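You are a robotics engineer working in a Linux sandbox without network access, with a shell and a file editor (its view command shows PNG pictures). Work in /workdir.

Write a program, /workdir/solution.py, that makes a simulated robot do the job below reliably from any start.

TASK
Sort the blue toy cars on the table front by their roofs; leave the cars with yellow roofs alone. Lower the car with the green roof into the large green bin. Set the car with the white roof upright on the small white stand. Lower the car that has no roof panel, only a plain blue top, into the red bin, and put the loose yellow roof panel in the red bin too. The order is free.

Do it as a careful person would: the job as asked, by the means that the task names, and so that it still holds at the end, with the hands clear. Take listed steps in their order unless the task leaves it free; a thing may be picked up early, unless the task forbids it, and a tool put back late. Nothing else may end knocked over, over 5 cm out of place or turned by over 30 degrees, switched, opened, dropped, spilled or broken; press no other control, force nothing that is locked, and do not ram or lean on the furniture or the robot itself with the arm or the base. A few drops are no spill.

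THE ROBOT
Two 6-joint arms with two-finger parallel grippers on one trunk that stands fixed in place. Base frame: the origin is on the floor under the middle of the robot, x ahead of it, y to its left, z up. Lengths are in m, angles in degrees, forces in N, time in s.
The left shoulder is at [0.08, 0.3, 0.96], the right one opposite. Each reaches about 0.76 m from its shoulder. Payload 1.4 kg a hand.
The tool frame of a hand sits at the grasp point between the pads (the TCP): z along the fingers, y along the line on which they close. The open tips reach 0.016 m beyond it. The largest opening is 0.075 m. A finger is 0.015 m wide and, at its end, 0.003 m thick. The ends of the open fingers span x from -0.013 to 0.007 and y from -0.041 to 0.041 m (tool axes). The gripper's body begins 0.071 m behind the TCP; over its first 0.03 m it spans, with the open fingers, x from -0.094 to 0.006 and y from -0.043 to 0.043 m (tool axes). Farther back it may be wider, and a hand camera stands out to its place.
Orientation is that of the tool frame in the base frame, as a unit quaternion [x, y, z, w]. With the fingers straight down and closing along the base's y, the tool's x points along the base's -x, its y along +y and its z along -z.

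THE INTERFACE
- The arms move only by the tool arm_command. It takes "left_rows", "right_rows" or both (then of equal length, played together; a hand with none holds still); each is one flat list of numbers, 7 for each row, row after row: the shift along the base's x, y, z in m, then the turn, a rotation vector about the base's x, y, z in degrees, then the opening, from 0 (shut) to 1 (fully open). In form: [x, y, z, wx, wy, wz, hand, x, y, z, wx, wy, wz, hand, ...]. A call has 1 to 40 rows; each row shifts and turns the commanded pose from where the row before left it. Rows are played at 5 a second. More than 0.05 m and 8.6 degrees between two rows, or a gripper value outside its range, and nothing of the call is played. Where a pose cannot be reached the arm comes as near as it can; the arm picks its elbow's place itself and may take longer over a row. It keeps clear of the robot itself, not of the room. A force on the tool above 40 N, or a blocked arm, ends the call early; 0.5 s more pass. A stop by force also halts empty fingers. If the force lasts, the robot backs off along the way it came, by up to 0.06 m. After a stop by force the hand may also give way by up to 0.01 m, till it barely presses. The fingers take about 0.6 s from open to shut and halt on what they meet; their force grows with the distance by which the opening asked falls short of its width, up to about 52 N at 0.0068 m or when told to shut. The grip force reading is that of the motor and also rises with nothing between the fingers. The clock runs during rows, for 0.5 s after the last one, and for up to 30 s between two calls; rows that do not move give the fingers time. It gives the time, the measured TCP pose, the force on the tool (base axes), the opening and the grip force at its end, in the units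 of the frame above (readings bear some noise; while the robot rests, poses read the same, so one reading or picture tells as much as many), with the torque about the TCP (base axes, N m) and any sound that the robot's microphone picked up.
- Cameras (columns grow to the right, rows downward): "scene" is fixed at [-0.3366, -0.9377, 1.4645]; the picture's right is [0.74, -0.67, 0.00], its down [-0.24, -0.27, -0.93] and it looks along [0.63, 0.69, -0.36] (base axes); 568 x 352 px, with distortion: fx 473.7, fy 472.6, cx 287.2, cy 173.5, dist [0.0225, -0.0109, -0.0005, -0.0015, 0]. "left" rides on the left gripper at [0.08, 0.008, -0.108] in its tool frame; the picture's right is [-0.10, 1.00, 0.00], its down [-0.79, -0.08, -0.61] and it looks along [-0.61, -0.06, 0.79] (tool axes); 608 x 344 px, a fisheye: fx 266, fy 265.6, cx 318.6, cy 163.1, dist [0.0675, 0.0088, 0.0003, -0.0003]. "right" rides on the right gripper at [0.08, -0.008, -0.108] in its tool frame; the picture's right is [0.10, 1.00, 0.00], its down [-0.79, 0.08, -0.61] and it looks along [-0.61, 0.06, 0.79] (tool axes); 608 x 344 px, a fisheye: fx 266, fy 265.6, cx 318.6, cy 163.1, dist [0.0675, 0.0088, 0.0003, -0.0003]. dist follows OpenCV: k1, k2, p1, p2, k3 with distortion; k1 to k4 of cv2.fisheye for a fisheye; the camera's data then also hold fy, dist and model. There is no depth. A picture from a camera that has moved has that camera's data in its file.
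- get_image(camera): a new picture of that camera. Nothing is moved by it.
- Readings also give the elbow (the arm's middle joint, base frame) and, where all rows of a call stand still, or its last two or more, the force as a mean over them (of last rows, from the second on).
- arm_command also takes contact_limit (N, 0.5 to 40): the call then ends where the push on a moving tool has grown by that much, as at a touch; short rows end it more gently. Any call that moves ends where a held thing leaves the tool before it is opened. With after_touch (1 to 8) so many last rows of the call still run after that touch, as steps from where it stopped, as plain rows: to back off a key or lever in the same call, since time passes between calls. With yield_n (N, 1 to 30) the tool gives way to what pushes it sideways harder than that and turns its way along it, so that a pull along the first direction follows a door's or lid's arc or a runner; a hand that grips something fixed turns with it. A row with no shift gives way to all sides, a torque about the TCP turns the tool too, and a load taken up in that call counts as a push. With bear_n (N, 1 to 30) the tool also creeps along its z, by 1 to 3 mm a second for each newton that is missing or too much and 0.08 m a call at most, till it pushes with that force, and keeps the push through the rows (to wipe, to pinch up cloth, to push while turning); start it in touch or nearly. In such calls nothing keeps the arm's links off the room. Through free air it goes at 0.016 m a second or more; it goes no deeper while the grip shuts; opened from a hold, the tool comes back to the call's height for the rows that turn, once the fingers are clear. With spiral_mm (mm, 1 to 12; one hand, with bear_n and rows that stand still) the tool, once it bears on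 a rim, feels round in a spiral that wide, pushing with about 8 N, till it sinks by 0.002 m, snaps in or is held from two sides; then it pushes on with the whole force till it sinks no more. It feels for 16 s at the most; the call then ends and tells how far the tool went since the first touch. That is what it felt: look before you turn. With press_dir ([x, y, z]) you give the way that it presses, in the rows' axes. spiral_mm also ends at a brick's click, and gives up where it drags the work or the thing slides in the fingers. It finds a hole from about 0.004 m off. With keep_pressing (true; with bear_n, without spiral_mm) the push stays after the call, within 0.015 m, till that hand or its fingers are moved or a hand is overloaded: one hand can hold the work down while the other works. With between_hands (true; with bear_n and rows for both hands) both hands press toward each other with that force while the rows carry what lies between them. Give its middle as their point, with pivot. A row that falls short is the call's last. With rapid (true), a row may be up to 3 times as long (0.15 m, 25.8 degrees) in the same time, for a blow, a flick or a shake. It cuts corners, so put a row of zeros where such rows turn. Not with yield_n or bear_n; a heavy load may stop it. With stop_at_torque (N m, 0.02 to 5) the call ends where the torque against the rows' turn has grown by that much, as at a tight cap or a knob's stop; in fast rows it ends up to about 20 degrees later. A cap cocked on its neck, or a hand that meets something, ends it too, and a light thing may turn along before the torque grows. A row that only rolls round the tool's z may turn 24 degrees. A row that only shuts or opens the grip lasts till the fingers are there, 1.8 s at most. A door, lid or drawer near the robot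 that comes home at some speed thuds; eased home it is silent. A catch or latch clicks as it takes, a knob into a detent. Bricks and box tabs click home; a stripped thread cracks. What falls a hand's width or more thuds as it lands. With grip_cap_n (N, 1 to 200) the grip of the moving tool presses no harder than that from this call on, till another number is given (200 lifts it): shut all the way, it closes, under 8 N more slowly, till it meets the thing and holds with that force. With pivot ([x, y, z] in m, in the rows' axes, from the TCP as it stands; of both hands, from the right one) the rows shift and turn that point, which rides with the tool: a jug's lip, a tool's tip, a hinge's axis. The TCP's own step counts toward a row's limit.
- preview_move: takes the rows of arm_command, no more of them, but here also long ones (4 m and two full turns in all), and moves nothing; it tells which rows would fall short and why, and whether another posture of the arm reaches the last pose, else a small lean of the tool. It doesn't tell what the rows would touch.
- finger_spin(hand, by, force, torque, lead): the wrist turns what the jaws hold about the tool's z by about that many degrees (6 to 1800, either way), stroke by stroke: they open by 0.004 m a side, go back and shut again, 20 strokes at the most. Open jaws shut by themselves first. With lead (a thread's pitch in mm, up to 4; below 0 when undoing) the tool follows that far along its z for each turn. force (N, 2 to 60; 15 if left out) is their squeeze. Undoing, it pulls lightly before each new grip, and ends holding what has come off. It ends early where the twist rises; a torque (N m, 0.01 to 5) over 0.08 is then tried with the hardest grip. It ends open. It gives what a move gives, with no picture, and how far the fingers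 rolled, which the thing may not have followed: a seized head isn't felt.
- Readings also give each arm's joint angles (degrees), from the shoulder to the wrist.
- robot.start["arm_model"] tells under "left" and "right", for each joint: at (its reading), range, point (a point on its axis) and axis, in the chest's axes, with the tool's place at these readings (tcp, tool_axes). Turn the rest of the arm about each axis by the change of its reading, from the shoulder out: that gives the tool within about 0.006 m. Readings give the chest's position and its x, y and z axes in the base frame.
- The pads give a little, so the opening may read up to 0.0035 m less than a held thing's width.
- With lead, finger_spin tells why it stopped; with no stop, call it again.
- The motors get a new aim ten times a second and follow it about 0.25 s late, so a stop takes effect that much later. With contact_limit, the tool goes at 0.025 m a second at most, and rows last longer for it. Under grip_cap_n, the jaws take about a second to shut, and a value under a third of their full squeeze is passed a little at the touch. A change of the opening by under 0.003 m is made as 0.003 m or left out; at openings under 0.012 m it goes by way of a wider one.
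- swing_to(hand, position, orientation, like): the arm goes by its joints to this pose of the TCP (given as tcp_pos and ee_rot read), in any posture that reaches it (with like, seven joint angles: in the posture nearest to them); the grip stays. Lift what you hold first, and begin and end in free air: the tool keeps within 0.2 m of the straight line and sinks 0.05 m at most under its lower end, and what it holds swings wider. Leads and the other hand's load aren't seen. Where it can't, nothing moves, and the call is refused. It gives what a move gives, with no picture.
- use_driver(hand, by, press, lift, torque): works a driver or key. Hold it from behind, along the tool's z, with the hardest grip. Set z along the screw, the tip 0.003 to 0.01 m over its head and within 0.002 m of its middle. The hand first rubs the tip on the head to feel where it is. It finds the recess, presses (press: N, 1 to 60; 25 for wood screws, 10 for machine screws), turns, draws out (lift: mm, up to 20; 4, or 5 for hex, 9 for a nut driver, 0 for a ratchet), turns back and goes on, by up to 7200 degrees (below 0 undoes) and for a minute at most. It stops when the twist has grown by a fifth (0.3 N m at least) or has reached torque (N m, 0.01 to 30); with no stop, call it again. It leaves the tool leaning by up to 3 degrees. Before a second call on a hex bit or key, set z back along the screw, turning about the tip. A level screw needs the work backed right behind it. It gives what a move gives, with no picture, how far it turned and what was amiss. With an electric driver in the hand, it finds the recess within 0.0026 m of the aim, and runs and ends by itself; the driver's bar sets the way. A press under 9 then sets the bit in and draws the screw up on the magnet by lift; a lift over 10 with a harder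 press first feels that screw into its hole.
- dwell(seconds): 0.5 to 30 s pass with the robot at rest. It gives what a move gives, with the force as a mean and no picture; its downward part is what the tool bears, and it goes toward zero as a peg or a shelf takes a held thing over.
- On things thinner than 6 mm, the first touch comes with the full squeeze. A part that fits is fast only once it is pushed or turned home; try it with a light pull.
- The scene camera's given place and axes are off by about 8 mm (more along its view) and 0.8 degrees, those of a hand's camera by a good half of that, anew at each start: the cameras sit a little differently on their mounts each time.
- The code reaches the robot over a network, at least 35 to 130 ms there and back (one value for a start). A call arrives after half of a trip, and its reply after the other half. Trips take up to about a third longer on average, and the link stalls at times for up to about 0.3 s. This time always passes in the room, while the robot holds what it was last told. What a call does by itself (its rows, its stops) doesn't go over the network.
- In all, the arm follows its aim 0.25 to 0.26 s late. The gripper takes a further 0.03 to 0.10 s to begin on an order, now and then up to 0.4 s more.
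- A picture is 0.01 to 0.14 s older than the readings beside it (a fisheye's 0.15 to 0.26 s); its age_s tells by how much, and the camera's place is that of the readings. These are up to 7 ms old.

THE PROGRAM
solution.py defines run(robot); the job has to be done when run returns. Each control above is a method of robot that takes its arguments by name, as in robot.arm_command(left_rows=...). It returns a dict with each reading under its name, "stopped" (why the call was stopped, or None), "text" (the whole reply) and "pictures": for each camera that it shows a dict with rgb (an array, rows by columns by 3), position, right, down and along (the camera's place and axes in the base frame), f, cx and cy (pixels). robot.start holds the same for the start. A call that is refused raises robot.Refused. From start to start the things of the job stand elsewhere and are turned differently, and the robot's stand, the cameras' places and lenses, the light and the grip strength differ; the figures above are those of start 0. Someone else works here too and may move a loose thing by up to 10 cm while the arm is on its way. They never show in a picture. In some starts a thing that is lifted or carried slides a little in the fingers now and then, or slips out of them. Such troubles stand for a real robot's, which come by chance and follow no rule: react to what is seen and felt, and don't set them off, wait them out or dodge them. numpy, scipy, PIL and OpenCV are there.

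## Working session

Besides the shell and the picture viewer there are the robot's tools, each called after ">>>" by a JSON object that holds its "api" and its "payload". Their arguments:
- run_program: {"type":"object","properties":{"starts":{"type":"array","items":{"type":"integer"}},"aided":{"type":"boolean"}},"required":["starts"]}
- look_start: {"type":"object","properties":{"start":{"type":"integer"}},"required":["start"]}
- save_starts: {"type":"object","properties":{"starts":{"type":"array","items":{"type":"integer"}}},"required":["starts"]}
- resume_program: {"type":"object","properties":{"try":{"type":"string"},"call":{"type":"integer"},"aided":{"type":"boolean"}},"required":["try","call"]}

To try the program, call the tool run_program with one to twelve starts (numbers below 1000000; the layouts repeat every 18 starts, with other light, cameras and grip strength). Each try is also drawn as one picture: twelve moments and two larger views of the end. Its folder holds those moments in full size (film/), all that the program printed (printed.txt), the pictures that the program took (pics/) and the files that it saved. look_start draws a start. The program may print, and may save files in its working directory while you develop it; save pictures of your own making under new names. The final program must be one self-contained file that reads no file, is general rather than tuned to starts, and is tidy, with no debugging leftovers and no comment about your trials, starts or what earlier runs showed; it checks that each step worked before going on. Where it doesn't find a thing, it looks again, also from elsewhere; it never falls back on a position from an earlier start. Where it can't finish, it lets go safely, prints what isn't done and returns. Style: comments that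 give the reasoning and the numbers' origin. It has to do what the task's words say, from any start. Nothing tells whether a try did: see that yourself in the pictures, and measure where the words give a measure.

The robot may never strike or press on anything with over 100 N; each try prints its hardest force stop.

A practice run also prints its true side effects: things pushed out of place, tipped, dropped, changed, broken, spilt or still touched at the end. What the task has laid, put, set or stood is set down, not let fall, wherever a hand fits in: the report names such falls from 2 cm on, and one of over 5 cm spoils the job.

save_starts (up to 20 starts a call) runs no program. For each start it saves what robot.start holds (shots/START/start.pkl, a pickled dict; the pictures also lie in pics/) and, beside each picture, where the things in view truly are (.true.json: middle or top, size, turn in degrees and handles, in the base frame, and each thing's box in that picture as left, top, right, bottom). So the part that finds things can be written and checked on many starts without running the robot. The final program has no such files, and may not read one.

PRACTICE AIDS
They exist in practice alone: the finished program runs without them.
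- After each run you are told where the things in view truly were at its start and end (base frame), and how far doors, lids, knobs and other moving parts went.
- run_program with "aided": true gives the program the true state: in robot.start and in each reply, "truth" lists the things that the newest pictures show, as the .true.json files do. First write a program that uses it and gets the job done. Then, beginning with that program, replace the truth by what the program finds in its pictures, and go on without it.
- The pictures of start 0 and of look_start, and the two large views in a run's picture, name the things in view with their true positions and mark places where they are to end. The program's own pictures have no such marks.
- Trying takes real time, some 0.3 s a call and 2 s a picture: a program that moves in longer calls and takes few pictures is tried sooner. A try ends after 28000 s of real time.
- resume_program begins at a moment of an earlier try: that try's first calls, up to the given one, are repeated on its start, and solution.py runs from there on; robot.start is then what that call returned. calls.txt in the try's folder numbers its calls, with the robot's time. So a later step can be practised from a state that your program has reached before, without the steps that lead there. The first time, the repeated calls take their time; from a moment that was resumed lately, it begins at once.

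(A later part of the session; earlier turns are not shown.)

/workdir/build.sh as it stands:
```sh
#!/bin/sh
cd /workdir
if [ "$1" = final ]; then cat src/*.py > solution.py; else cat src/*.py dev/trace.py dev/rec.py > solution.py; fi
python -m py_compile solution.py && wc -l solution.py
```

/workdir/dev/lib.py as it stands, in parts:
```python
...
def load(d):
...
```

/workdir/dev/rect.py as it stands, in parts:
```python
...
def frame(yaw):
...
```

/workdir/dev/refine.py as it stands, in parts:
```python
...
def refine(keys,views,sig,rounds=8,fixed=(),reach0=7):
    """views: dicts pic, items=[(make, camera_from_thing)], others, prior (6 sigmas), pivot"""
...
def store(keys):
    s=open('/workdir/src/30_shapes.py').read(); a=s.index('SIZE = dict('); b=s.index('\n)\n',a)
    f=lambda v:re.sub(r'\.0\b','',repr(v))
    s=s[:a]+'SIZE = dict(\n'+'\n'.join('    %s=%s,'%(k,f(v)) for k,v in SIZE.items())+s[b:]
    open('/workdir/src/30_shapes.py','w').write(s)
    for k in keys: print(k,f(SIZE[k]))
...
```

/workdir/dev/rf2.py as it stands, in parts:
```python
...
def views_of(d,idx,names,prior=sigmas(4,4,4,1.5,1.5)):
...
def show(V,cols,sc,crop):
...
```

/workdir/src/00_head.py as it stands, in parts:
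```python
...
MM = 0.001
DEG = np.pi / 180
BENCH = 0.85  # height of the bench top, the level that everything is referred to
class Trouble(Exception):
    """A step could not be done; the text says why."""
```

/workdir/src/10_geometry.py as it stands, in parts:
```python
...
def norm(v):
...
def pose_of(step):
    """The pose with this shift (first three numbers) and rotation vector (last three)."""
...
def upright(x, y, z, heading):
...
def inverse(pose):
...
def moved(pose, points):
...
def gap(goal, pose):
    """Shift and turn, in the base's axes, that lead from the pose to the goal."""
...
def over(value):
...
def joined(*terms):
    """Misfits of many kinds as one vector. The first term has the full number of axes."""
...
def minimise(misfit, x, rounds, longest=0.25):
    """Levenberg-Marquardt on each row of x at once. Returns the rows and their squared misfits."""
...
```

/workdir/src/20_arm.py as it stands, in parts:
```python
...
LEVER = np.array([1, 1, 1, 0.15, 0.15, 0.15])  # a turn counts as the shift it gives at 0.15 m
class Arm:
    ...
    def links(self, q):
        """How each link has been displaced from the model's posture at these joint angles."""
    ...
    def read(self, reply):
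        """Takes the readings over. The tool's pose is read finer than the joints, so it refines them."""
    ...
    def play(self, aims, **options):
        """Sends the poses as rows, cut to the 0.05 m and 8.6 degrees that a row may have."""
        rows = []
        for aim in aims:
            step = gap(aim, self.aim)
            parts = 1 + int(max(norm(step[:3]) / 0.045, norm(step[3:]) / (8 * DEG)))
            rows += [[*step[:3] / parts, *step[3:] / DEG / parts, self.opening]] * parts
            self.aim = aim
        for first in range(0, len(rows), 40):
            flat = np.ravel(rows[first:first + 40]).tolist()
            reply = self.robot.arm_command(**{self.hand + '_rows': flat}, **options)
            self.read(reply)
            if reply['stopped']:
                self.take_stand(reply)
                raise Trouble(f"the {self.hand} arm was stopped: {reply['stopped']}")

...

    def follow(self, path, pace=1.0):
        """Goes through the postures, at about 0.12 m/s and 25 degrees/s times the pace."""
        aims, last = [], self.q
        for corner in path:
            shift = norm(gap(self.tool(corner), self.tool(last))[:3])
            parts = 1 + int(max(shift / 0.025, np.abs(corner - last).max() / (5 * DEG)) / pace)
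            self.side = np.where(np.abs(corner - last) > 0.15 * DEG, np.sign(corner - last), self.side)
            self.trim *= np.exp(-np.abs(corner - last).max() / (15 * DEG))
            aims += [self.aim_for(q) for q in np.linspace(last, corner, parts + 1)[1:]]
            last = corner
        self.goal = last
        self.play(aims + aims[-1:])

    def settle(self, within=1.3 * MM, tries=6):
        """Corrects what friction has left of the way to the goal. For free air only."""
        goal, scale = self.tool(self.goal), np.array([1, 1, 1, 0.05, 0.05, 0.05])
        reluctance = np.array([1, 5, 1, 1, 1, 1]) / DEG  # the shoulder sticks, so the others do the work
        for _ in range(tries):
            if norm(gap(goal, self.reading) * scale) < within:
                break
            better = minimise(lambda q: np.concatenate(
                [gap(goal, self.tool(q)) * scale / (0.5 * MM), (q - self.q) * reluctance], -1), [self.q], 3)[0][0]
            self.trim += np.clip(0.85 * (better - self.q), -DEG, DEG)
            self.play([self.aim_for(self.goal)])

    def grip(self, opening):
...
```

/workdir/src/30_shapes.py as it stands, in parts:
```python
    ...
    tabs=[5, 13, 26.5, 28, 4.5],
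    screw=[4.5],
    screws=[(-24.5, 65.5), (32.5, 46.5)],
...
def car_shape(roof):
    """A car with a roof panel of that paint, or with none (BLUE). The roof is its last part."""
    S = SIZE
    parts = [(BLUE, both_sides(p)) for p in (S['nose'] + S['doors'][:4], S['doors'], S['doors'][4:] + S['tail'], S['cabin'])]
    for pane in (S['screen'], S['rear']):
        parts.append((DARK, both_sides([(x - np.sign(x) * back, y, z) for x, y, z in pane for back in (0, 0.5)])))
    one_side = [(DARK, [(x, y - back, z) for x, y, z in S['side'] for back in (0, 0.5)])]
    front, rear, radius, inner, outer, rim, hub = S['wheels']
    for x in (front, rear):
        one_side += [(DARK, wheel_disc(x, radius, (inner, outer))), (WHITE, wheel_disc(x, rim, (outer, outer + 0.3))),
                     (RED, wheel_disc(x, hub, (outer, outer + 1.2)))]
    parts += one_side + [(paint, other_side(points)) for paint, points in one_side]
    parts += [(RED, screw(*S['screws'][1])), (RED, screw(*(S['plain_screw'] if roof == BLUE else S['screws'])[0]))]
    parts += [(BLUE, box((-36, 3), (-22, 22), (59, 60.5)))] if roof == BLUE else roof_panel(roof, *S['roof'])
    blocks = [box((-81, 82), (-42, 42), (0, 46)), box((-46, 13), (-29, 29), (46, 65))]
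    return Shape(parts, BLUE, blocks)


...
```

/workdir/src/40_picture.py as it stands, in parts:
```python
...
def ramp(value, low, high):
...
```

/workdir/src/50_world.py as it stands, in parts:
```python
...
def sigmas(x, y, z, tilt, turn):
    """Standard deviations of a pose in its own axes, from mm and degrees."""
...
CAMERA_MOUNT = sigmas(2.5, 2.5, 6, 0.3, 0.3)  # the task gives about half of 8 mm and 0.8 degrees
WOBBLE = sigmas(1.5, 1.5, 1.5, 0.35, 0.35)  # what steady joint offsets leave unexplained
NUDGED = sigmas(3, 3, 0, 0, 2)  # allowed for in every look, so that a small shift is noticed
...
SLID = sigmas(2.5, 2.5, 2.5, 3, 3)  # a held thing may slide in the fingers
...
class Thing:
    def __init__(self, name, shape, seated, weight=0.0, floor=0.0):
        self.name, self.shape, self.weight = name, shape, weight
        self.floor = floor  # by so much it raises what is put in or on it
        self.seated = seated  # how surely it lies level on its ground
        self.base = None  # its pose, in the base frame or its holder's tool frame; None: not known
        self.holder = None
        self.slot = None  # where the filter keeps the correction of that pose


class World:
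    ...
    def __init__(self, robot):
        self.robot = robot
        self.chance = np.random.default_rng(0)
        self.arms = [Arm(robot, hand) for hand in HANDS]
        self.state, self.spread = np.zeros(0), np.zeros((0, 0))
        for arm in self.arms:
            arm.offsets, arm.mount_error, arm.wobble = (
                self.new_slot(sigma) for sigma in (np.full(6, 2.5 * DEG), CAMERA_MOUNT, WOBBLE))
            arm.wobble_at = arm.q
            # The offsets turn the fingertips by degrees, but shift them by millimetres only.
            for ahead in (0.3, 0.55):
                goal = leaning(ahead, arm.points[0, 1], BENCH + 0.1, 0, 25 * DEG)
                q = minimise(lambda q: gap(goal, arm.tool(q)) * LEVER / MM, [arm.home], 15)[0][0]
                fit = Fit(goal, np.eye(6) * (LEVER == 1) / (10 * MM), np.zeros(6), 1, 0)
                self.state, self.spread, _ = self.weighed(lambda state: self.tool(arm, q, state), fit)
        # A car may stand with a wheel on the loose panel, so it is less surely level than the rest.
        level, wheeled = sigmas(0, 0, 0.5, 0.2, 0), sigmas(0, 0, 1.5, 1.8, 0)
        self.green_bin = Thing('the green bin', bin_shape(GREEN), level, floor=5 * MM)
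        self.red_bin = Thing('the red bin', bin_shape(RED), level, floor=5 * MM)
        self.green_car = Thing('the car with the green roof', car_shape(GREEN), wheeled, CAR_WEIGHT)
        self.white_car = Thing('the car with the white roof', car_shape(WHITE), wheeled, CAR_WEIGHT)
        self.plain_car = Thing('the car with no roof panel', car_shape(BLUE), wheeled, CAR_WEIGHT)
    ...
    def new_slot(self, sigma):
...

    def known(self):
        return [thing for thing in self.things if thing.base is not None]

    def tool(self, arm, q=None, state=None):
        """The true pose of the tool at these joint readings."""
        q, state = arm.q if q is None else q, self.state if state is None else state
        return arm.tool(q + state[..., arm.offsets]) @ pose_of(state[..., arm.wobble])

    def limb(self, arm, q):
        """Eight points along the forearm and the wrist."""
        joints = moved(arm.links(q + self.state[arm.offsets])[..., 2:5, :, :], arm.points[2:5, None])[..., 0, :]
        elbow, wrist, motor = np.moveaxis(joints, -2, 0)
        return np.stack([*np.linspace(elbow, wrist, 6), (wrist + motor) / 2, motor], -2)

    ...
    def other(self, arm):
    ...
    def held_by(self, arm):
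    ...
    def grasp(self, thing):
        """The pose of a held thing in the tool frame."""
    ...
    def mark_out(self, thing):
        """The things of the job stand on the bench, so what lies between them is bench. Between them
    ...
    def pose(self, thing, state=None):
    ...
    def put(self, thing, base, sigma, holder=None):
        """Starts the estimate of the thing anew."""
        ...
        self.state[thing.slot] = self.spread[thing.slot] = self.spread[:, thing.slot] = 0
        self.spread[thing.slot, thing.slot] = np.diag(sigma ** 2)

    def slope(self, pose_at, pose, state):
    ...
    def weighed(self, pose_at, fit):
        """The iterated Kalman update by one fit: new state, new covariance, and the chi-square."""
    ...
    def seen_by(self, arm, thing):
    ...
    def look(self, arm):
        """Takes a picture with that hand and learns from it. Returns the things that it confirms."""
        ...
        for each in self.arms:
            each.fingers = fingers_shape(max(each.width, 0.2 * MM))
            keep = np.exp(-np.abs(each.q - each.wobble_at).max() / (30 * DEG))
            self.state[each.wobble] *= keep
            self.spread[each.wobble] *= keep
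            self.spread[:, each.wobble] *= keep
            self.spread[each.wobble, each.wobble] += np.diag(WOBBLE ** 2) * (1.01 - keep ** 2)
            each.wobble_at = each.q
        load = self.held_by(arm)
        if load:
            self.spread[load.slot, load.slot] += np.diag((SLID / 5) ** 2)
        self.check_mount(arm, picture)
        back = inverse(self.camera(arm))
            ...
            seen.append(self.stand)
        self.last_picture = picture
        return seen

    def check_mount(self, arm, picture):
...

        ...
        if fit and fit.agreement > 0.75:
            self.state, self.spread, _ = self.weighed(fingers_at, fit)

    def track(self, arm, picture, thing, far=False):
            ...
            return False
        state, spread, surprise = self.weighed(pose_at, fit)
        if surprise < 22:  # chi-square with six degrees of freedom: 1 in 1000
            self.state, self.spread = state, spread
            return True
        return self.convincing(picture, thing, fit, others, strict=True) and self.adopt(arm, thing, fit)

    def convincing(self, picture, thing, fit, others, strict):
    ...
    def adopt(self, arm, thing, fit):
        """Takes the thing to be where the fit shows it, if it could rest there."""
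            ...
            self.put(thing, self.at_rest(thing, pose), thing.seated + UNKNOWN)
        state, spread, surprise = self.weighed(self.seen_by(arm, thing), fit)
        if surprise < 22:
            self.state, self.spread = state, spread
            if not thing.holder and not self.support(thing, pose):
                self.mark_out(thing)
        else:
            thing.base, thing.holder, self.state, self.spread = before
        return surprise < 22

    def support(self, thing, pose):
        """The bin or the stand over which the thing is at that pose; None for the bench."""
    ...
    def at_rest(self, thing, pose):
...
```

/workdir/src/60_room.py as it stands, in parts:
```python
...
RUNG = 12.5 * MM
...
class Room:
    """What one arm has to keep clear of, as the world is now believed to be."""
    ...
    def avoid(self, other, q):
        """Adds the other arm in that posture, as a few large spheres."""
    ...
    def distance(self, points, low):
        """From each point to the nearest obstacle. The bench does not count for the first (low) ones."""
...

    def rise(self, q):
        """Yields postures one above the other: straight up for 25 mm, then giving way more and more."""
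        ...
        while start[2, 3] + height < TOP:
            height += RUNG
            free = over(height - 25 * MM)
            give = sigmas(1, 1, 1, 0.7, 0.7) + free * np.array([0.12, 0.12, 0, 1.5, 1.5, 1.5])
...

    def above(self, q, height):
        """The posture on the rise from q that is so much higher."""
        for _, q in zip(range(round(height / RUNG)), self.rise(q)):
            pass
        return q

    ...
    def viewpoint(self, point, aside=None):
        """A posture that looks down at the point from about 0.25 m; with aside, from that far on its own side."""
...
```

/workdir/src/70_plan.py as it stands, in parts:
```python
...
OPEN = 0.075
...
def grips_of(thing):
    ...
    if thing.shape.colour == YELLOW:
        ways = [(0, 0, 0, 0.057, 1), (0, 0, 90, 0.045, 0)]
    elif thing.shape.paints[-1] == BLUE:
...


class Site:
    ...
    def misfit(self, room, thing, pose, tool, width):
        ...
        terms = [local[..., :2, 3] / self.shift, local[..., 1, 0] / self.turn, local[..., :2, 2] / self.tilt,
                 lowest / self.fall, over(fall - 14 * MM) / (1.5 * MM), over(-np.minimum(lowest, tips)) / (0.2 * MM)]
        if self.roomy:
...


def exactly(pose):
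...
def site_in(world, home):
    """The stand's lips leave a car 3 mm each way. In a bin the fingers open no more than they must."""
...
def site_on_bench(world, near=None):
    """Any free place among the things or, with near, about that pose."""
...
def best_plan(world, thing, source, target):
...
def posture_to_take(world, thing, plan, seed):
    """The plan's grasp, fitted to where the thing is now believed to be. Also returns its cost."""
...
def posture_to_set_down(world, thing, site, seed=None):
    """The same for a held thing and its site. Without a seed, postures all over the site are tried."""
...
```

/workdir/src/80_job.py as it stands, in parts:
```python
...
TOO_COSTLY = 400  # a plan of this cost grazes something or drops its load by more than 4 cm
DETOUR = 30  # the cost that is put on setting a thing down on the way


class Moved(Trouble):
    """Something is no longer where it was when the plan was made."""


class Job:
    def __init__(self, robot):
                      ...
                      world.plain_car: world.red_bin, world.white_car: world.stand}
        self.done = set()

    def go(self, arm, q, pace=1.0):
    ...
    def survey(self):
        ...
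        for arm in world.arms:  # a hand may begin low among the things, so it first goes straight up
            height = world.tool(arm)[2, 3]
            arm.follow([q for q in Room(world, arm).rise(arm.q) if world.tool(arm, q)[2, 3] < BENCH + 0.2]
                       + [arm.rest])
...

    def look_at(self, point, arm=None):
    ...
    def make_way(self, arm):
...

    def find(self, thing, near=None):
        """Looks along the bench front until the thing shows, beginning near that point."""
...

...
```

View /workdir/v/a.png

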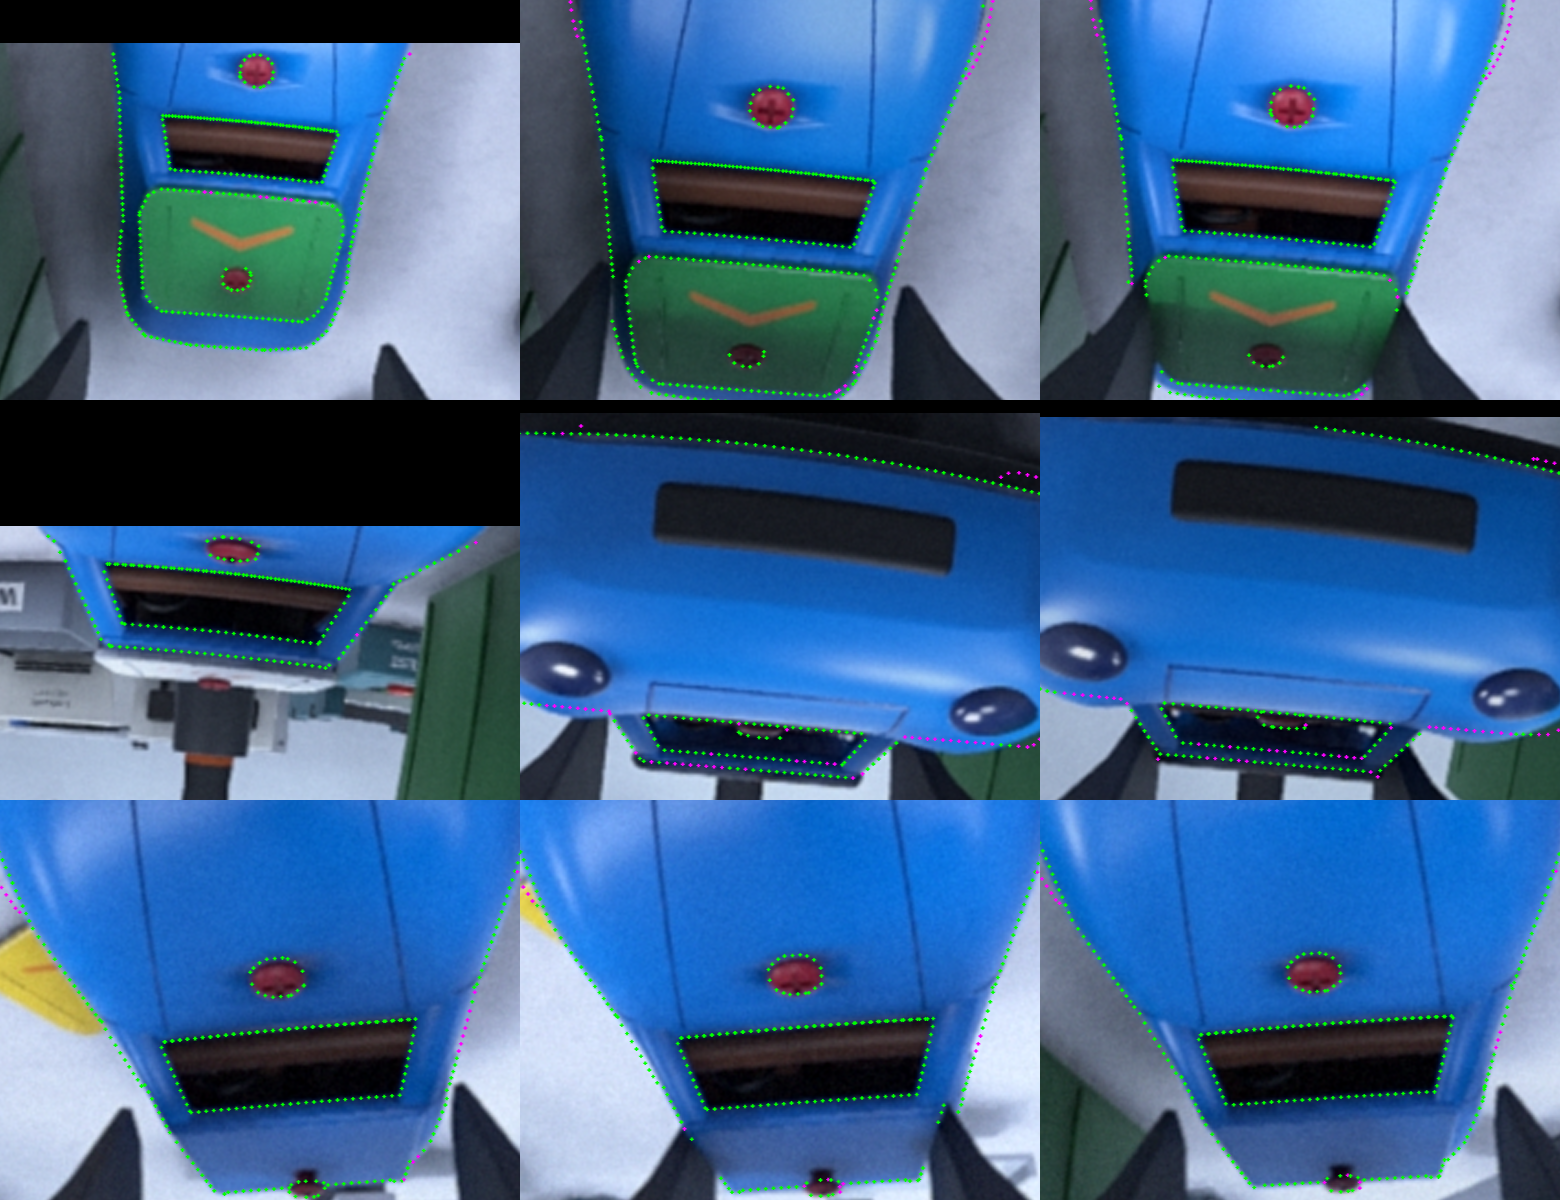

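```bash
cd /workdir && export OMP_NUM_THREADS=1 && python - <<'E'
s=open('src/30_shapes.py').read()
s=s.replace("for pane in (S['screen'], S['rear']):","for pane in (S['screen'], S['rear'], S['grille']):")
s=s.replace("    screw=[4.5],","    grille=[(82, 12.5, 18), (82, 12.5, 23)],\n    screw=[4.5],")
open('src/30_shapes.py','w').write(s)
E
cat > dev/rf3.py <<'E'
import sys; sys.path.insert(0,'/workdir/dev')
from rf2 import *
V=views_of('013_start0',[8,10,11,12,13],['green'])+views_of('013_start0',[54,56,57,58,59,60],['white'])+views_of('013_start0',[19,20,21,24,43,45,46,47],['plain'])+views_of('013_start14',[8,10,11],['green'])
K=['roof','cabin','screws','plain_screw','screen','grille','nose']
refine(K,V,1.0,12,reach0=16,fixed=[('nose',0),('grille',0),('grille',3)])
store(K)
show([V[i] for i in (5,6,7,9,10,17)],3,1.2,(520,400))
E
python dev/rf3.py
```

```text
0 median px 0.60 within1.5 0.74 maxstep 0.0
1 median px 0.54 within1.5 0.76 maxstep 1.6
2 median px 0.32 within1.5 0.86 maxstep 1.2
3 median px 0.27 within1.5 0.86 maxstep 0.4
4 median px 0.26 within1.5 0.88 maxstep 0.3
5 median px 0.25 within1.5 0.89 maxstep 0.7
6 median px 0.24 within1.5 0.88 maxstep 0.3
7 median px 0.24 within1.5 0.88 maxstep 0.1
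8 median px 0.24 within1.5 0.88 maxstep 0.1
9 median px 0.23 within1.5 0.88 maxstep 0.1
10 median px 0.23 within1.5 0.88 maxstep 0.1
11 median px 0.23 within1.5 0.88 maxstep 0.1
roof [-18.5, 57.5]
cabin [(20, 32, 45.5), (-52, 30, 45), (5.5, 25.5, 60.5), (-39, 25, 59.5)]
screws [(-24, 65), (33, 47)]
plain_screw [(-24.5, 65.5)]
screen [(18.5, 24, 47), (8, 20.5, 57)]
grille [(82, 13.5, 17), (82, 13.5, 22.5)]
nose [(82, 12.5, 14), (81.5, 12.5, 27), (78.5, 30.5, 11.5), (79, 29.5, 29), (73, 20, 37.5), (69.5, 39, 10.5), (71, 39.5, 30.5), (67, 33, 38.5), (48, 40, 8), (49, 42.5, 32), (48.5, 36, 43), (48, 15, 43)]
```

View /workdir/v/a.png

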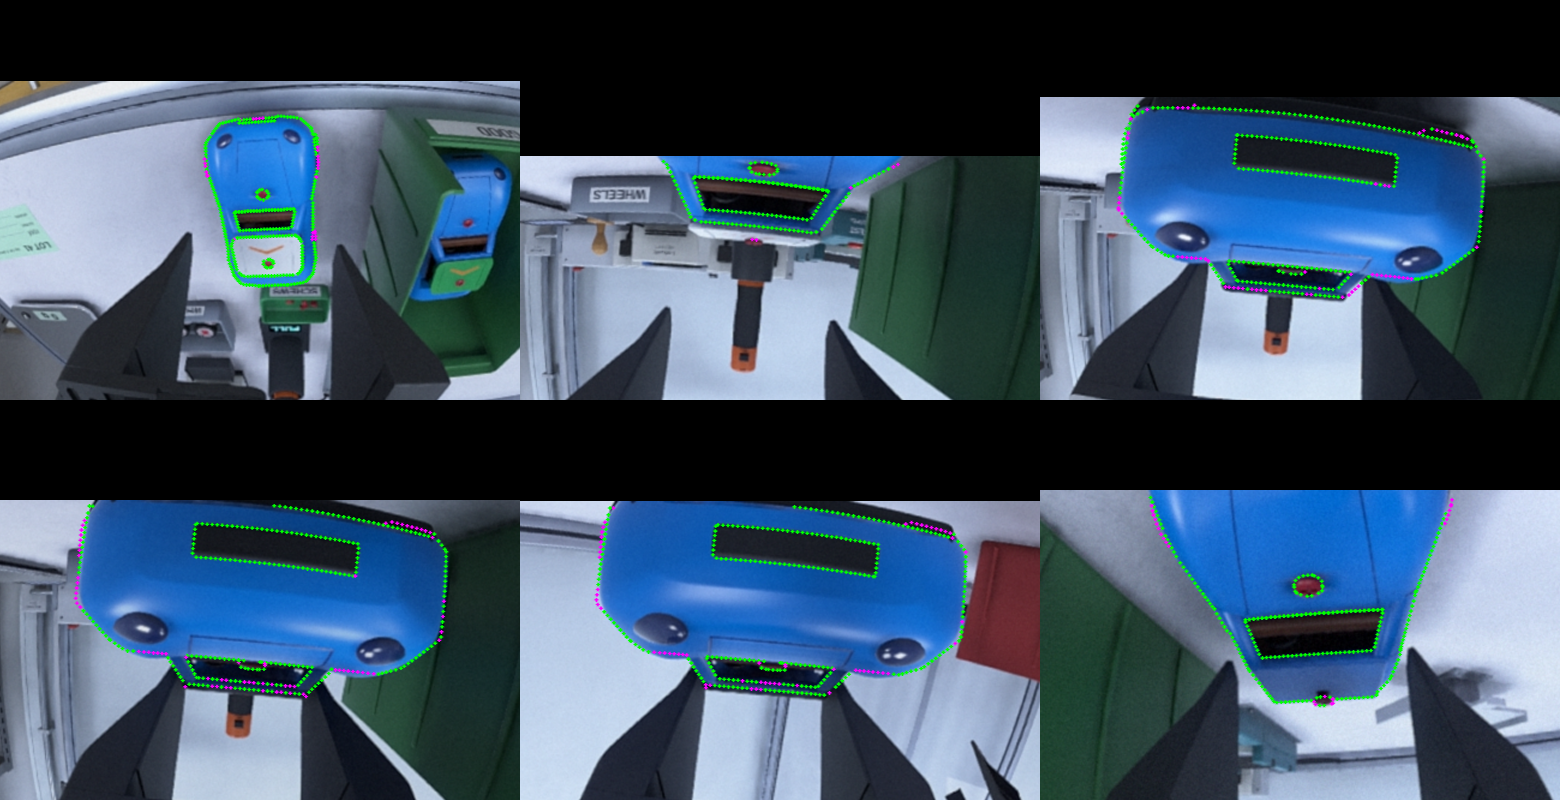

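```bash
cd /workdir && export OMP_NUM_THREADS=1 && python - <<'E'
def sub(f,*pairs):
    s=open(f).read()
    for a,b in zip(pairs[::2],pairs[1::2]):
        assert s.count(a)==1,(f,s.count(a),a)
        s=s.replace(a,b)
    open(f,'w').write(s)
open('dev/sub.py','w').write('''def sub(f,*pairs):
    s=open(f).read()
    for a,b in zip(pairs[::2],pairs[1::2]):
        assert s.count(a)==1,(f,s.count(a),a)
        s=s.replace(a,b)
    open(f,'w').write(s)
def cut(f,a,b,new):
    s=open(f).read(); assert s.count(a)==1,(s.count(a),a); i=s.index(a); j=s.index(b,i) if b else len(s)
    open(f,'w').write(s[:i]+new+s[j:])
''')
import sys; sys.path.insert(0,'dev')
from sub import *
cut('src/20_arm.py','''            if reply['stopped']:''','''    def follow(''','''            if reply['stopped']:  # the commanded pose is now the measured one
                self.aim, self.goal, self.side, self.trim = self.reading, self.q, np.zeros(6), np.zeros(6)
                raise Trouble(f"the {self.hand} arm was stopped: {reply['stopped']}")

''')
sub('src/20_arm.py','''            self.side = np.where(np.abs(corner - last) > 0.15 * DEG, np.sign(corner - last), self.side)
            self.trim *= np.exp(-np.abs(corner - last).max() / (15 * DEG))
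''','''            side = np.where(np.abs(corner - last) > 0.15 * DEG, np.sign(corner - last), self.side)
            # A correction holds near where it was made, and only until its joint turns back.
            self.trim *= (side == self.side) * np.exp(-np.abs(corner - last).max() / (15 * DEG))
            self.side = side
''','''            self.trim += np.clip(0.85 * (better - self.q), -DEG, DEG)
''','''            self.trim = np.clip(self.trim + 0.85 * (better - self.q), -1.5 * DEG, 1.5 * DEG)
''')
sub('src/50_world.py','''WOBBLE = sigmas''','''SHOULDER = sigmas(10, 10, 8, 0.7, 0)  # how far an arm as a whole is from where its model has it
WOBBLE = sigmas''',
'''            arm.offsets, arm.mount_error, arm.wobble = (
                self.new_slot(sigma) for sigma in (np.full(6, 2.5 * DEG), CAMERA_MOUNT, WOBBLE))
            arm.wobble_at = arm.q
''','''            arm.offsets, arm.shoulder_error, arm.mount_error, arm.wobble = (
                self.new_slot(sigma) for sigma in (np.full(6, 2.2 * DEG), SHOULDER, CAMERA_MOUNT, WOBBLE))
            arm.wobble_at = arm.q
''','''np.eye(6) * (LEVER == 1) / (10 * MM)''','''np.eye(6) * (LEVER == 1) / (8 * MM)''',
'''        return arm.tool(q + state[..., arm.offsets]) @ pose_of(state[..., arm.wobble])
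''','''        shoulder = upright(*arm.points[1], 0)
        return (shoulder @ pose_of(state[..., arm.shoulder_error]) @ inverse(shoulder)
                @ arm.tool(q + state[..., arm.offsets]) @ pose_of(state[..., arm.wobble]))
''','''        joints = moved(arm.links(q + self.state[arm.offsets])[..., 2:5, :, :], arm.points[2:5, None])[..., 0, :]
''','''        joints = moved(arm.links(q + self.state[arm.offsets])[..., 2:5, :, :], arm.points[2:5, None])[..., 0, :]
        joints = joints + self.state[arm.shoulder_error][:3]
''','''            keep = np.exp(-np.abs(each.q - each.wobble_at).max() / (30 * DEG))
            self.state[each.wobble] *= keep
            self.spread[each.wobble] *= keep
            self.spread[:, each.wobble] *= keep
            self.spread[each.wobble, each.wobble] += np.diag(WOBBLE ** 2) * (1.01 - keep ** 2)
            each.wobble_at = each.q
''','''            # The play in the gears renews part of the wobble at the least move, a new posture all of it.
            change = np.abs(each.q - each.wobble_at).max()
            keep = (1 - 0.15 * ramp(change, 0.1 * DEG, DEG)) * np.exp(-change / (30 * DEG))
            self.state[each.wobble] *= keep
            self.spread[each.wobble] *= keep
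            self.spread[:, each.wobble] *= keep
            self.allow(each.wobble, WOBBLE * np.sqrt(1.01 - keep ** 2))
            each.wobble_at = each.q
''','''            self.spread[load.slot, load.slot] += np.diag((SLID / 5) ** 2)
''','''            self.allow(load.slot, SLID / 5)
''','''        self.last_picture = picture
''','','''    def known(self):''','''    def allow(self, slot, sigma):
        self.spread[slot, slot] += np.diag(sigma ** 2)

    def known(self):''','''        self.spread[thing.slot, thing.slot] = np.diag(sigma ** 2)
''','''        self.allow(thing.slot, sigma)
''','''        state, spread, surprise = self.weighed(pose_at, fit)
        if surprise < 22:  # chi-square with six degrees of freedom: 1 in 1000
            self.state, self.spread = state, spread
            return True
        return self.convincing(picture, thing, fit, others, strict=True) and self.adopt(arm, thing, fit)
''','''        if self.learn(pose_at, fit):
            return True
        if not self.convincing(picture, thing, fit, others, strict=True):
            return False
        # A clear fit in an unexpected place: the thing has moved, or an arm is off its model.
        if thing.holder is not arm:
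            self.allow((thing.holder or arm).wobble, 2 * WOBBLE)
        if thing is self.stand or thing.holder is self.other(arm):
            return self.learn(pose_at, fit)
        return self.adopt(arm, thing, fit)

    def learn(self, pose_at, fit):
        state, spread, surprise = self.weighed(pose_at, fit)
        if surprise < 22:  # chi-square with six degrees of freedom: 1 in 1000
            self.state, self.spread = state, spread
        return surprise < 22
''','''        state, spread, surprise = self.weighed(self.seen_by(arm, thing), fit)
        if surprise < 22:
            self.state, self.spread = state, spread
            if not thing.holder and not self.support(thing, pose):
                self.mark_out(thing)
        else:
            thing.base, thing.holder, self.state, self.spread = before
        return surprise < 22
''','''        if not self.learn(self.seen_by(arm, thing), fit):
            thing.base, thing.holder, self.state, self.spread = before
            return False
        if not thing.holder and not self.support(thing, pose):
            self.mark_out(thing)
        return True
''','''            self.state, self.spread, _ = self.weighed(fingers_at, fit)
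''','''            self.learn(fingers_at, fit)
''','''        self.holder = None
        self.slot''','''        self.holder = None
        self.last_place = None  # where it was before it was lost
        self.slot''')
sub('src/60_room.py','''    def rise(self, q):''','''    def rise(self, q, rung=RUNG):''','''            height += RUNG
''','''            height += rung
''','''        for _, q in zip(range(round(height / RUNG)), self.rise(q)):
''','''        rungs = int(np.ceil(height / RUNG))
        for _, q in zip(range(rungs), self.rise(q, height / rungs)):
''')
sub('src/70_plan.py','''ways = [(0, 0, 0, 0.057, 1), (0, 0, 90, 0.045, 0)]''','''ways = [(0, -1.5, 0, 0.057, 1), (0, -1.5, 90, 0.045, 0)]''',
'''over(-np.minimum(lowest, tips)) / (0.2 * MM)''','''over(-np.minimum(lowest, tips + 2 * MM)) / (0.2 * MM)''')
cut('src/80_job.py','    def find(self',None,'''    def find(self, thing):
        """Looks along the bench front until the thing shows, beginning where it was last."""
        spots = np.array([(x, y, BENCH) for x in (0.45, 0.65) for y in np.arange(-0.45, 0.5, 0.15)])
        looks = [(spot, None) for spot in spots]
        if thing.last_place is not None:
            looks.sort(key=lambda look: norm(look[0] - thing.last_place))
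            looks = [(thing.last_place, None)] + [(thing.last_place, arm) for arm in self.world.arms] + looks
        for spot, arm in looks:
            if thing.base is None:
                self.look_at(spot, arm)
        if thing.base is None:
            raise Trouble(f'{thing.name} was not found')

    def lose(self, thing):
        thing.last_place = np.append(self.world.pose(thing)[:2, 3], BENCH)
        thing.base = thing.holder = None

    def inspect(self, thing):
        """A close look, so that what follows rests on where the thing is now."""
        if thing.base is not None and thing not in self.look_at(self.world.pose(thing)[:3, 3]):
            self.lose(thing)
        self.find(thing)

    def is_home(self, thing):
        world = self.world
        return (thing.base is not None and not thing.holder
                and world.support(thing, world.pose(thing)) is self.homes[thing])

    def sort(self, thing):
        """One attempt to bring the thing to its home."""
        world, home = self.world, self.homes[thing]
        self.find(home)
        if thing is world.panel:
            self.uncover_panel()
        self.inspect(thing)
        if self.is_home(thing):
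            return
        direct = best_plan(world, thing, exactly(world.pose(thing)), site_in(world, home))
        if direct.cost > DETOUR + 15:
            first, cost, place = self.detour(thing, home)
            if cost + DETOUR < min(direct.cost, TOO_COSTLY):
                self.move(thing, first, place=place)
                direct = best_plan(world, thing, exactly(world.pose(thing)), site_in(world, home))
        self.move(thing, direct, home)

    def detour(self, thing, home):
        """A place on the bench from which the home is easy to reach: the plan to get there, the cost of
        both legs, and the place."""
        world = self.world
        second = best_plan(world, thing, site_on_bench(world), site_in(world, home))
        if second.arm is None:
            return second, np.inf, None
        place = world.at_rest(thing, world.tool(second.arm, second.postures[0]) @ inverse(second.grasp))
        first = best_plan(world, thing, exactly(world.pose(thing)), site_on_bench(world, place))
        return first, first.cost + second.cost, place

    def uncover_panel(self):
        """The car with no roof may stand over the panel. Then it is set aside first."""
        world, car, panel = self.world, self.world.plain_car, self.world.panel
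        if self.is_home(car) or panel.last_place is not None:
            return
        self.inspect(car)
        if panel.base is not None:
            corners = moved(inverse(world.pose(car)) @ world.pose(panel), panel.shape.corners)
            if car.shape.distance(corners).min() > 15 * MM:
                return
        first, _, place = self.detour(car, world.red_bin)
        was = world.pose(car)[:3, 3]
        self.move(car, first, place=place)
        panel.last_place = was

    def move(self, thing, plan, home=None, place=None):
        """Carries the thing as planned, to its home or to a place on the bench."""
        if plan.cost > TOO_COSTLY:
            raise Trouble(f'no safe way was found to move {thing.name}')
        world, arm = self.world, plan.arm
        helper = world.other(arm)
        if home:  # the load hides its home from the hand's own camera, so the other hand watches
            self.make_way(arm)
            room = Room(world, helper)
            for q in np.linspace(*plan.postures, 4):
                room.avoid(arm, q)
                room.avoid(arm, Room(world, arm, alone=True).above(q, 0.15))
            self.go(helper, room.viewpoint(world.pose(home)[:3, 3] + [0, 0, 0.04], aside=0.15), 1.5)
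            if home not in world.look(helper):
                self.inspect(home)
        else:
            self.make_way(helper)
        self.take(thing, plan)
        self.set_down(thing, plan.postures[1], home, place)

    def approach(self, arm, q, refit, watch, stages):
        """Comes down on the posture q by stages (height, tolerance). At each, watch() takes pictures and
        refit() adapts the posture to them; the stage is repeated until the hand is where it should be."""
        world, scale = self.world, np.array([1, 1, 1, 0.06, 0.06, 0.06])
        q = refit(q)
        for height, within in stages:
            for _ in range(5):
                self.go(arm, Room(world, arm).above(q, height), 1 if height > 0.04 else 0.6)
                arm.settle(within / 2)
                watch(height)
                q = refit(q)
                off = norm(gap(world.tool(arm, Room(world, arm).above(q, height)), world.tool(arm)) * scale)
                if off < within:
                    break
            if off > 2 * within:
                raise Trouble(f'the {arm.hand} hand did not get into place')
        return q

    def take(self, thing, plan):
        """Comes down around the thing, shuts the fingers and lifts it a little."""
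        world, arm, planned = self.world, plan.arm, self.world.pose(thing)

        def refit(q):
            q, cost = posture_to_take(world, thing, plan, q)
            change = gap(world.pose(thing), planned)
            if cost > TOO_COSTLY or norm(change[:3]) > 0.025 or norm(change[3:]) > 12 * DEG:
                raise Trouble(f'{thing.name} has moved')
            return q

        def watch(height):
            if thing not in world.look(arm):
                raise Trouble(f'{thing.name} is not where it was')
        arm.grip(1.0)
        # The last 9 mm go without corrections, which would only press the fingertips on what they touch.
        arm.follow([self.approach(arm, plan.postures[0], refit, watch, [(0.05, 10 * MM), (9 * MM, 3 * MM)])], 0.3)
        arm.grip(0.0)
        if abs(arm.width - plan.grip.width) > 6 * MM:
            arm.grip(1.0)
            raise Trouble(f'the fingers missed {thing.name}')
        world.put(thing, inverse(world.tool(arm)) @ world.pose(thing), SLID, arm)
        arm.weight, arm.weight_at = thing.weight, moved(thing.base, thing.shape.middle[None])[0]
        self.go(arm, Room(world, arm).above(arm.q, 0.025), 0.5)
        self.check_hold(thing)

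    def check_hold(self, thing):
        if thing not in self.world.look(thing.holder) or thing.holder.width < EMPTY:
            raise Trouble(f'{thing.name} is not in the hand as it should be')

    def set_down(self, thing, q, home=None, place=None):
        """Lowers the held thing into or onto its home, or else onto the bench near the place."""
        world, arm = self.world, thing.holder

        def site():
            return site_in(world, home) if home else site_on_bench(world, place)

        def refit(q):
            q, cost = posture_to_set_down(world, thing, site(), q)
            if cost > TOO_COSTLY / 4:
                q, cost = min((q, cost), posture_to_set_down(world, thing, site()), key=lambda pair: pair[1])
            if cost > TOO_COSTLY:
                raise Trouble(f'{thing.name} cannot be set down as it is held')
            return q

        def watch(height):
            self.check_hold(thing)
            if home:
                world.look(world.other(arm))
        stages = ([(0.05, 10 * MM), (12 * MM, 2 * MM)] if home is world.stand else
                  [(0.14, 15 * MM), (0.02, 6 * MM)] if home else [(0.05, 15 * MM), (0.02, 6 * MM)])
        self.let_go(thing, self.approach(arm, q, refit, watch, stages), site())
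        if thing not in world.look(arm):
            self.inspect(thing)

    def let_go(self, thing, q, site):
        """The thing goes down till it touches, and 2 mm more: the soft arm makes under 2 N of that."""
        world, arm = self.world, thing.holder
        tool = world.tool(arm, q)
        lowest = moved(tool @ world.grasp(thing), thing.shape.corners)[:, 2].min() - thing.shape.low[2]
        tool[2, 3] -= lowest - site.frame[2, 3] + 2 * MM
        down = minimise(lambda x: joined(gap(tool, world.tool(arm, x)) * LEVER / MM, (x - q) / DEG), [q], 4)[0][0]
        arm.follow([down], 0.3)
        arm.weight = 0.0  # the support bears it now; else the arm would spring up as the fingers open
        arm.follow([down])
        world.look(arm)
        arm.grip(min(1.0, (arm.width + site.opening) / OPEN))
        world.put(thing, world.at_rest(thing, world.pose(thing)), thing.seated + 1.5 * NUDGED)
        self.go(arm, Room(world, arm, but=thing).above(arm.q, 0.04), 0.5)

    def free_hands(self):
        """After trouble: notes what has slipped out, and sets what is still held down on the bench."""
        world = self.world
        for arm in world.arms:
            thing = world.held_by(arm)
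            if thing and arm.width < EMPTY:
                arm.weight = 0.0
                self.lose(thing)
                arm.follow([Room(world, arm).above(arm.q, 0.06)], 0.5)
                arm.grip(1.0)
            elif thing:
                self.make_way(world.other(arm))
                site = site_on_bench(world)
                q = posture_to_set_down(world, thing, site)[0]
                self.go(arm, Room(world, arm).above(q, 0.03))
                arm.settle()
                world.look(arm)
                self.let_go(thing, posture_to_set_down(world, thing, site, q)[0], site)

    def run(self):
        self.survey()
        for thing in self.homes:
            for _ in range(4):
                if not self.is_home(thing):
                    try:
                        self.free_hands()
                        self.sort(thing)
                    except Trouble as trouble:
                        print(trouble)
        self.free_hands()
        for arm in self.world.arms:
            self.make_way(arm)
        print('not done:', [thing.name for thing in self.homes if not self.is_home(thing)])


def run(robot):
    Job(robot).run()
''')
cut('src/80_job.py','class Moved','class Job','')
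sub('src/80_job.py','''        self.done = set()
''','','''DETOUR = 30  # the cost that is put on setting a thing down on the way
''','''DETOUR = 30  # the cost that is put on setting a thing down on the way
EMPTY = 0.02  # fingers that are nearer than this hold nothing: the narrowest grip is 45 mm
''','''            height = world.tool(arm)[2, 3]
''','')
E
./build.sh
```

```text
1606 solution.py
```

>>> {"api": "run_program", "payload": {"starts": [0,14,3], "aided": true}}

```text
start 0: the program ran to its end; ended at 285 s after 172 calls; force stops 0; side effects: none; picture: runs/014_start0/film.png
truly, at the start (base frame, m): toy car middle [0.475, -0.095, 0.885], turned -90.0 degrees; good parts bin middle [0.505, -0.25, 0.912], turned -90.0 degrees; toy car middle [0.475, -0.42, 0.885], turned -90.0 degrees; car stand top [0.687, 0.042, 0.888], turned -35.0 degrees; toy car middle [0.508, 0.109, 0.885], turned -114.0 degrees; reject bin middle [0.487, 0.335, 0.912], turned -81.0 degrees; car roof middle [0.492, 0.057, 0.853], turned -91.0 degrees; front left wheel middle [0.426, -0.457, 0.867], turned to 0.0 degrees (shut 0.0, open 360.0); car roof middle [0.492, -0.42, 0.911], turned -90.0 degrees; front left wheel middle [0.448, 0.096, 0.867], turned to 40.8 degrees (shut 0.0, open 360.0); rear left wheel middle [0.526, -0.457, 0.867], turned to 0.0 degrees (shut 0.0, open 360.0); front left wheel middle [0.473, 0.575, 0.878], turned to 0.1 degrees (shut 0.0, open 360.0); rear left wheel middle [0.539, 0.054, 0.867], turned to 12.1 degrees (shut 0.0, open 360.0); car roof middle [0.532, 0.611, 0.933], turned -90.0 degrees; toy car middle [0.519, 0.612, 0.904], turned -90.0 degrees; rear left wheel middle [0.572, 0.574, 0.894], turned to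 0.1 degrees (shut 0.0, open 360.0)
truly, at the end (base frame, m): toy car middle [0.506, -0.253, 0.889], turned -97.0 degrees; good parts bin middle [0.505, -0.25, 0.912], turned -90.0 degrees; toy car middle [0.684, 0.041, 0.915], turned -36.0 degrees; toy car middle [0.477, 0.338, 0.889], turned -90.0 degrees; reject bin middle [0.487, 0.335, 0.912], turned -81.0 degrees; front left wheel middle [0.453, -0.284, 0.871], turned to -3.9 degrees (shut 0.0, open 360.0); car roof middle [0.524, -0.255, 0.915], turned -97.0 degrees; rear left wheel middle [0.527, 0.301, 0.871], turned to 10.4 degrees (shut 0.0, open 360.0); car roof middle [0.532, 0.611, 0.933], turned -90.0 degrees
truly, parts that move: front left wheel turns from 0 (shut) to 360 (open) degrees: 0 at the start, 0 to 0 on the way, 0 at the end; front left wheel turns from 0 (shut) to 360 (open) degrees: 40.8 at the start, 40.8 to 40.8 on the way, 40.8 at the end; rear left wheel turns from 0 (shut) to 360 (open) degrees: 0 at the start, 0 to 0 on the way, 0 at the end; front left wheel turns from 0 (shut) to 360 (open) degrees: 0.1 at the start, 0.1 to 0.1 on the way, 0.1 at the end; rear left wheel turns from 0 (shut) to 360 (open) degrees: 12.1 at the start, 12.1 to 12.1 on the way, 12.1 at the end; rear left wheel turns from 0 (shut) to 360 (open) degrees: 0.1 at the start, 0.1 to 0.1 on the way, 0.1 at the end; front left wheel turns from 0 (shut) to 360 (open) degrees: 0 at the start, 0 to 0 on the way, 0 at the end; front right wheel turns from 0 (shut) to 360 (open) degrees: 0 at the start, -2.7 to 26.8 on the way, -2.7 at the end
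not done: []

start 14: the program ran to its end; ended at 357 s after 217 calls; force stops 0; side effects: none; picture: runs/014_start14/film.png
truly, at the start (base frame, m): toy car middle [0.525, -0.045, 0.885], turned -90.0 degrees; good parts bin middle [0.555, -0.2, 0.912], turned -90.0 degrees; toy car middle [0.525, -0.37, 0.885], turned -90.0 degrees; car stand top [0.737, 0.092, 0.888], turned -35.0 degrees; toy car middle [0.496, 0.145, 0.885], turned 141.0 degrees; reject bin middle [0.518, 0.412, 0.912], turned -7.0 degrees; car roof middle [0.538, 0.11, 0.853], turned -91.0 degrees; front right wheel middle [0.476, -0.333, 0.867], turned to 0.0 degrees (shut 0.0, open 360.0); front left wheel middle [0.476, -0.407, 0.867], turned to 0.0 degrees (shut 0.0, open 360.0); front left wheel middle [0.498, 0.207, 0.867], turned to -75.1 degrees (shut 0.0, open 360.0); rear left wheel middle [0.436, 0.129, 0.867], turned to -78.0 degrees (shut 0.0, open 360.0); car roof middle [0.542, -0.37, 0.911], turned -90.0 degrees; roof screw middle [0.481, 0.127, 0.912], turned 141.0 degrees; front left wheel middle [0.476, -0.082, 0.867], turned to 0.0 degrees (shut 0.0, open 360.0); front right wheel middle [0.556, 0.161, 0.867], turned to -51.3 degrees (shut 0.0, open 360.0); rear right wheel middle [0.493, 0.083, 0.867], turned to -108.2 degrees (shut 0.0, open 360.0)
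truly, at the end (base frame, m): toy car middle [0.558, -0.206, 0.889], turned -97.0 degrees; good parts bin middle [0.555, -0.2, 0.912], turned -90.0 degrees; toy car middle [0.735, 0.09, 0.915], turned -35.0 degrees; car stand top [0.737, 0.092, 0.888], turned -35.0 degrees; toy car middle [0.517, 0.402, 0.889], turned 163.0 degrees; reject bin middle [0.518, 0.412, 0.912], turned -7.0 degrees; front left wheel middle [0.504, -0.236, 0.871], turned to 3.7 degrees (shut 0.0, open 360.0); car roof middle [0.575, -0.208, 0.915], turned -97.0 degrees; rear left wheel middle [0.603, -0.249, 0.871], turned to -0.7 degrees (shut 0.0, open 360.0)
truly, parts that move: front right wheel turns from 0 (shut) to 360 (open) degrees: 0 at the start, 0 to 0 on the way, 0 at the end; front left wheel turns from 0 (shut) to 360 (open) degrees: 0 at the start, 0 to 0 on the way, 0 at the end; front left wheel turns from 0 (shut) to 360 (open) degrees: -75.1 at the start, -75.1 to -75.1 on the way, -75.1 at the end; rear left wheel turns from 0 (shut) to 360 (open) degrees: -78 at the start, -80.4 to 0.1 on the way, -0.7 at the end; front left wheel turns from 0 (shut) to 360 (open) degrees: 0 at the start, 0 to 0 on the way, 0 at the end; front right wheel turns from 0 (shut) to 360 (open) degrees: -51.3 at the start, -51.3 to -51.3 on the way, -51.3 at the end; rear right wheel turns from 0 (shut) to 360 (open) degrees: -108.2 at the start, -111.5 to 0 on the way, -5.4 at the end; front right wheel turns from 0 (shut) to 360 (open) degrees: 0 at the start, -0.2 to 0 on the way, -0.2 at the end
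not done: []

start 3: the program ran to its end; ended at 299 s after 188 calls; force stops 0; side effects: none; picture: runs/014_start3/film.png
truly, at the start (base frame, m): toy car middle [0.475, -0.095, 0.885], turned -90.0 degrees; good parts bin middle [0.505, -0.25, 0.912], turned -90.0 degrees; toy car middle [0.475, -0.42, 0.885], turned -90.0 degrees; car stand top [0.687, 0.042, 0.888], turned -35.0 degrees; toy car middle [0.47, 0.161, 0.885], turned -43.0 degrees; reject bin middle [0.512, 0.415, 0.912], turned -150.0 degrees; car roof middle [0.488, 0.06, 0.853], turned -90.0 degrees; front right wheel middle [0.41, 0.151, 0.867], turned to 0.3 degrees (shut 0.0, open 360.0); rear right wheel middle [0.478, 0.223, 0.867], turned to 0.3 degrees (shut 0.0, open 360.0); front left wheel middle [0.426, -0.457, 0.867], turned to 0.0 degrees (shut 0.0, open 360.0); car roof middle [0.492, -0.42, 0.911], turned -90.0 degrees; front left wheel middle [0.463, 0.1, 0.867], turned to 0.3 degrees (shut 0.0, open 360.0); rear left wheel middle [0.532, 0.173, 0.867], turned to 0.3 degrees (shut 0.0, open 360.0); rear left wheel middle [0.526, -0.457, 0.867], turned to 0.0 degrees (shut 0.0, open 360.0); front left wheel middle [0.473, 0.575, 0.878], turned to 0.1 degrees (shut 0.0, open 360.0); car roof middle [0.532, 0.611, 0.933], turned -90.0 degrees
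truly, at the end (base frame, m): toy car middle [0.509, -0.244, 0.889], turned -82.0 degrees; good parts bin middle [0.505, -0.25, 0.912], turned -90.0 degrees; toy car middle [0.684, 0.041, 0.915], turned -35.0 degrees; car stand top [0.687, 0.042, 0.888], turned -35.0 degrees; toy car middle [0.526, 0.409, 0.889], turned -144.0 degrees; reject bin middle [0.512, 0.415, 0.912], turned -150.0 degrees; car roof middle [0.526, -0.242, 0.915], turned -82.0 degrees; car roof middle [0.532, 0.611, 0.933], turned -90.0 degrees
truly, parts that move: front right wheel turns from 0 (shut) to 360 (open) degrees: 0.3 at the start, -1.8 to 6.2 on the way, -1.8 at the end; rear right wheel turns from 0 (shut) to 360 (open) degrees: 0.3 at the start, -3.7 to 0.3 on the way, -1.7 at the end; front left wheel turns from 0 (shut) to 360 (open) degrees: 0 at the start, 0 to 0 on the way, 0 at the end; front left wheel turns from 0 (shut) to 360 (open) degrees: 0.3 at the start, 0.3 to 0.9 on the way, 0.9 at the end; rear left wheel turns from 0 (shut) to 360 (open) degrees: 0.3 at the start, 0.3 to 0.3 on the way, 0.3 at the end; rear left wheel turns from 0 (shut) to 360 (open) degrees: 0 at the start, 0 to 0 on the way, 0 at the end; front left wheel turns from 0 (shut) to 360 (open) degrees: 0.1 at the start, 0.1 to 0.1 on the way, 0.1 at the end; front left wheel turns from 0 (shut) to 360 (open) degrees: 0 at the start, -0.8 to 0 on the way, -0.8 at the end
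not done: []
```

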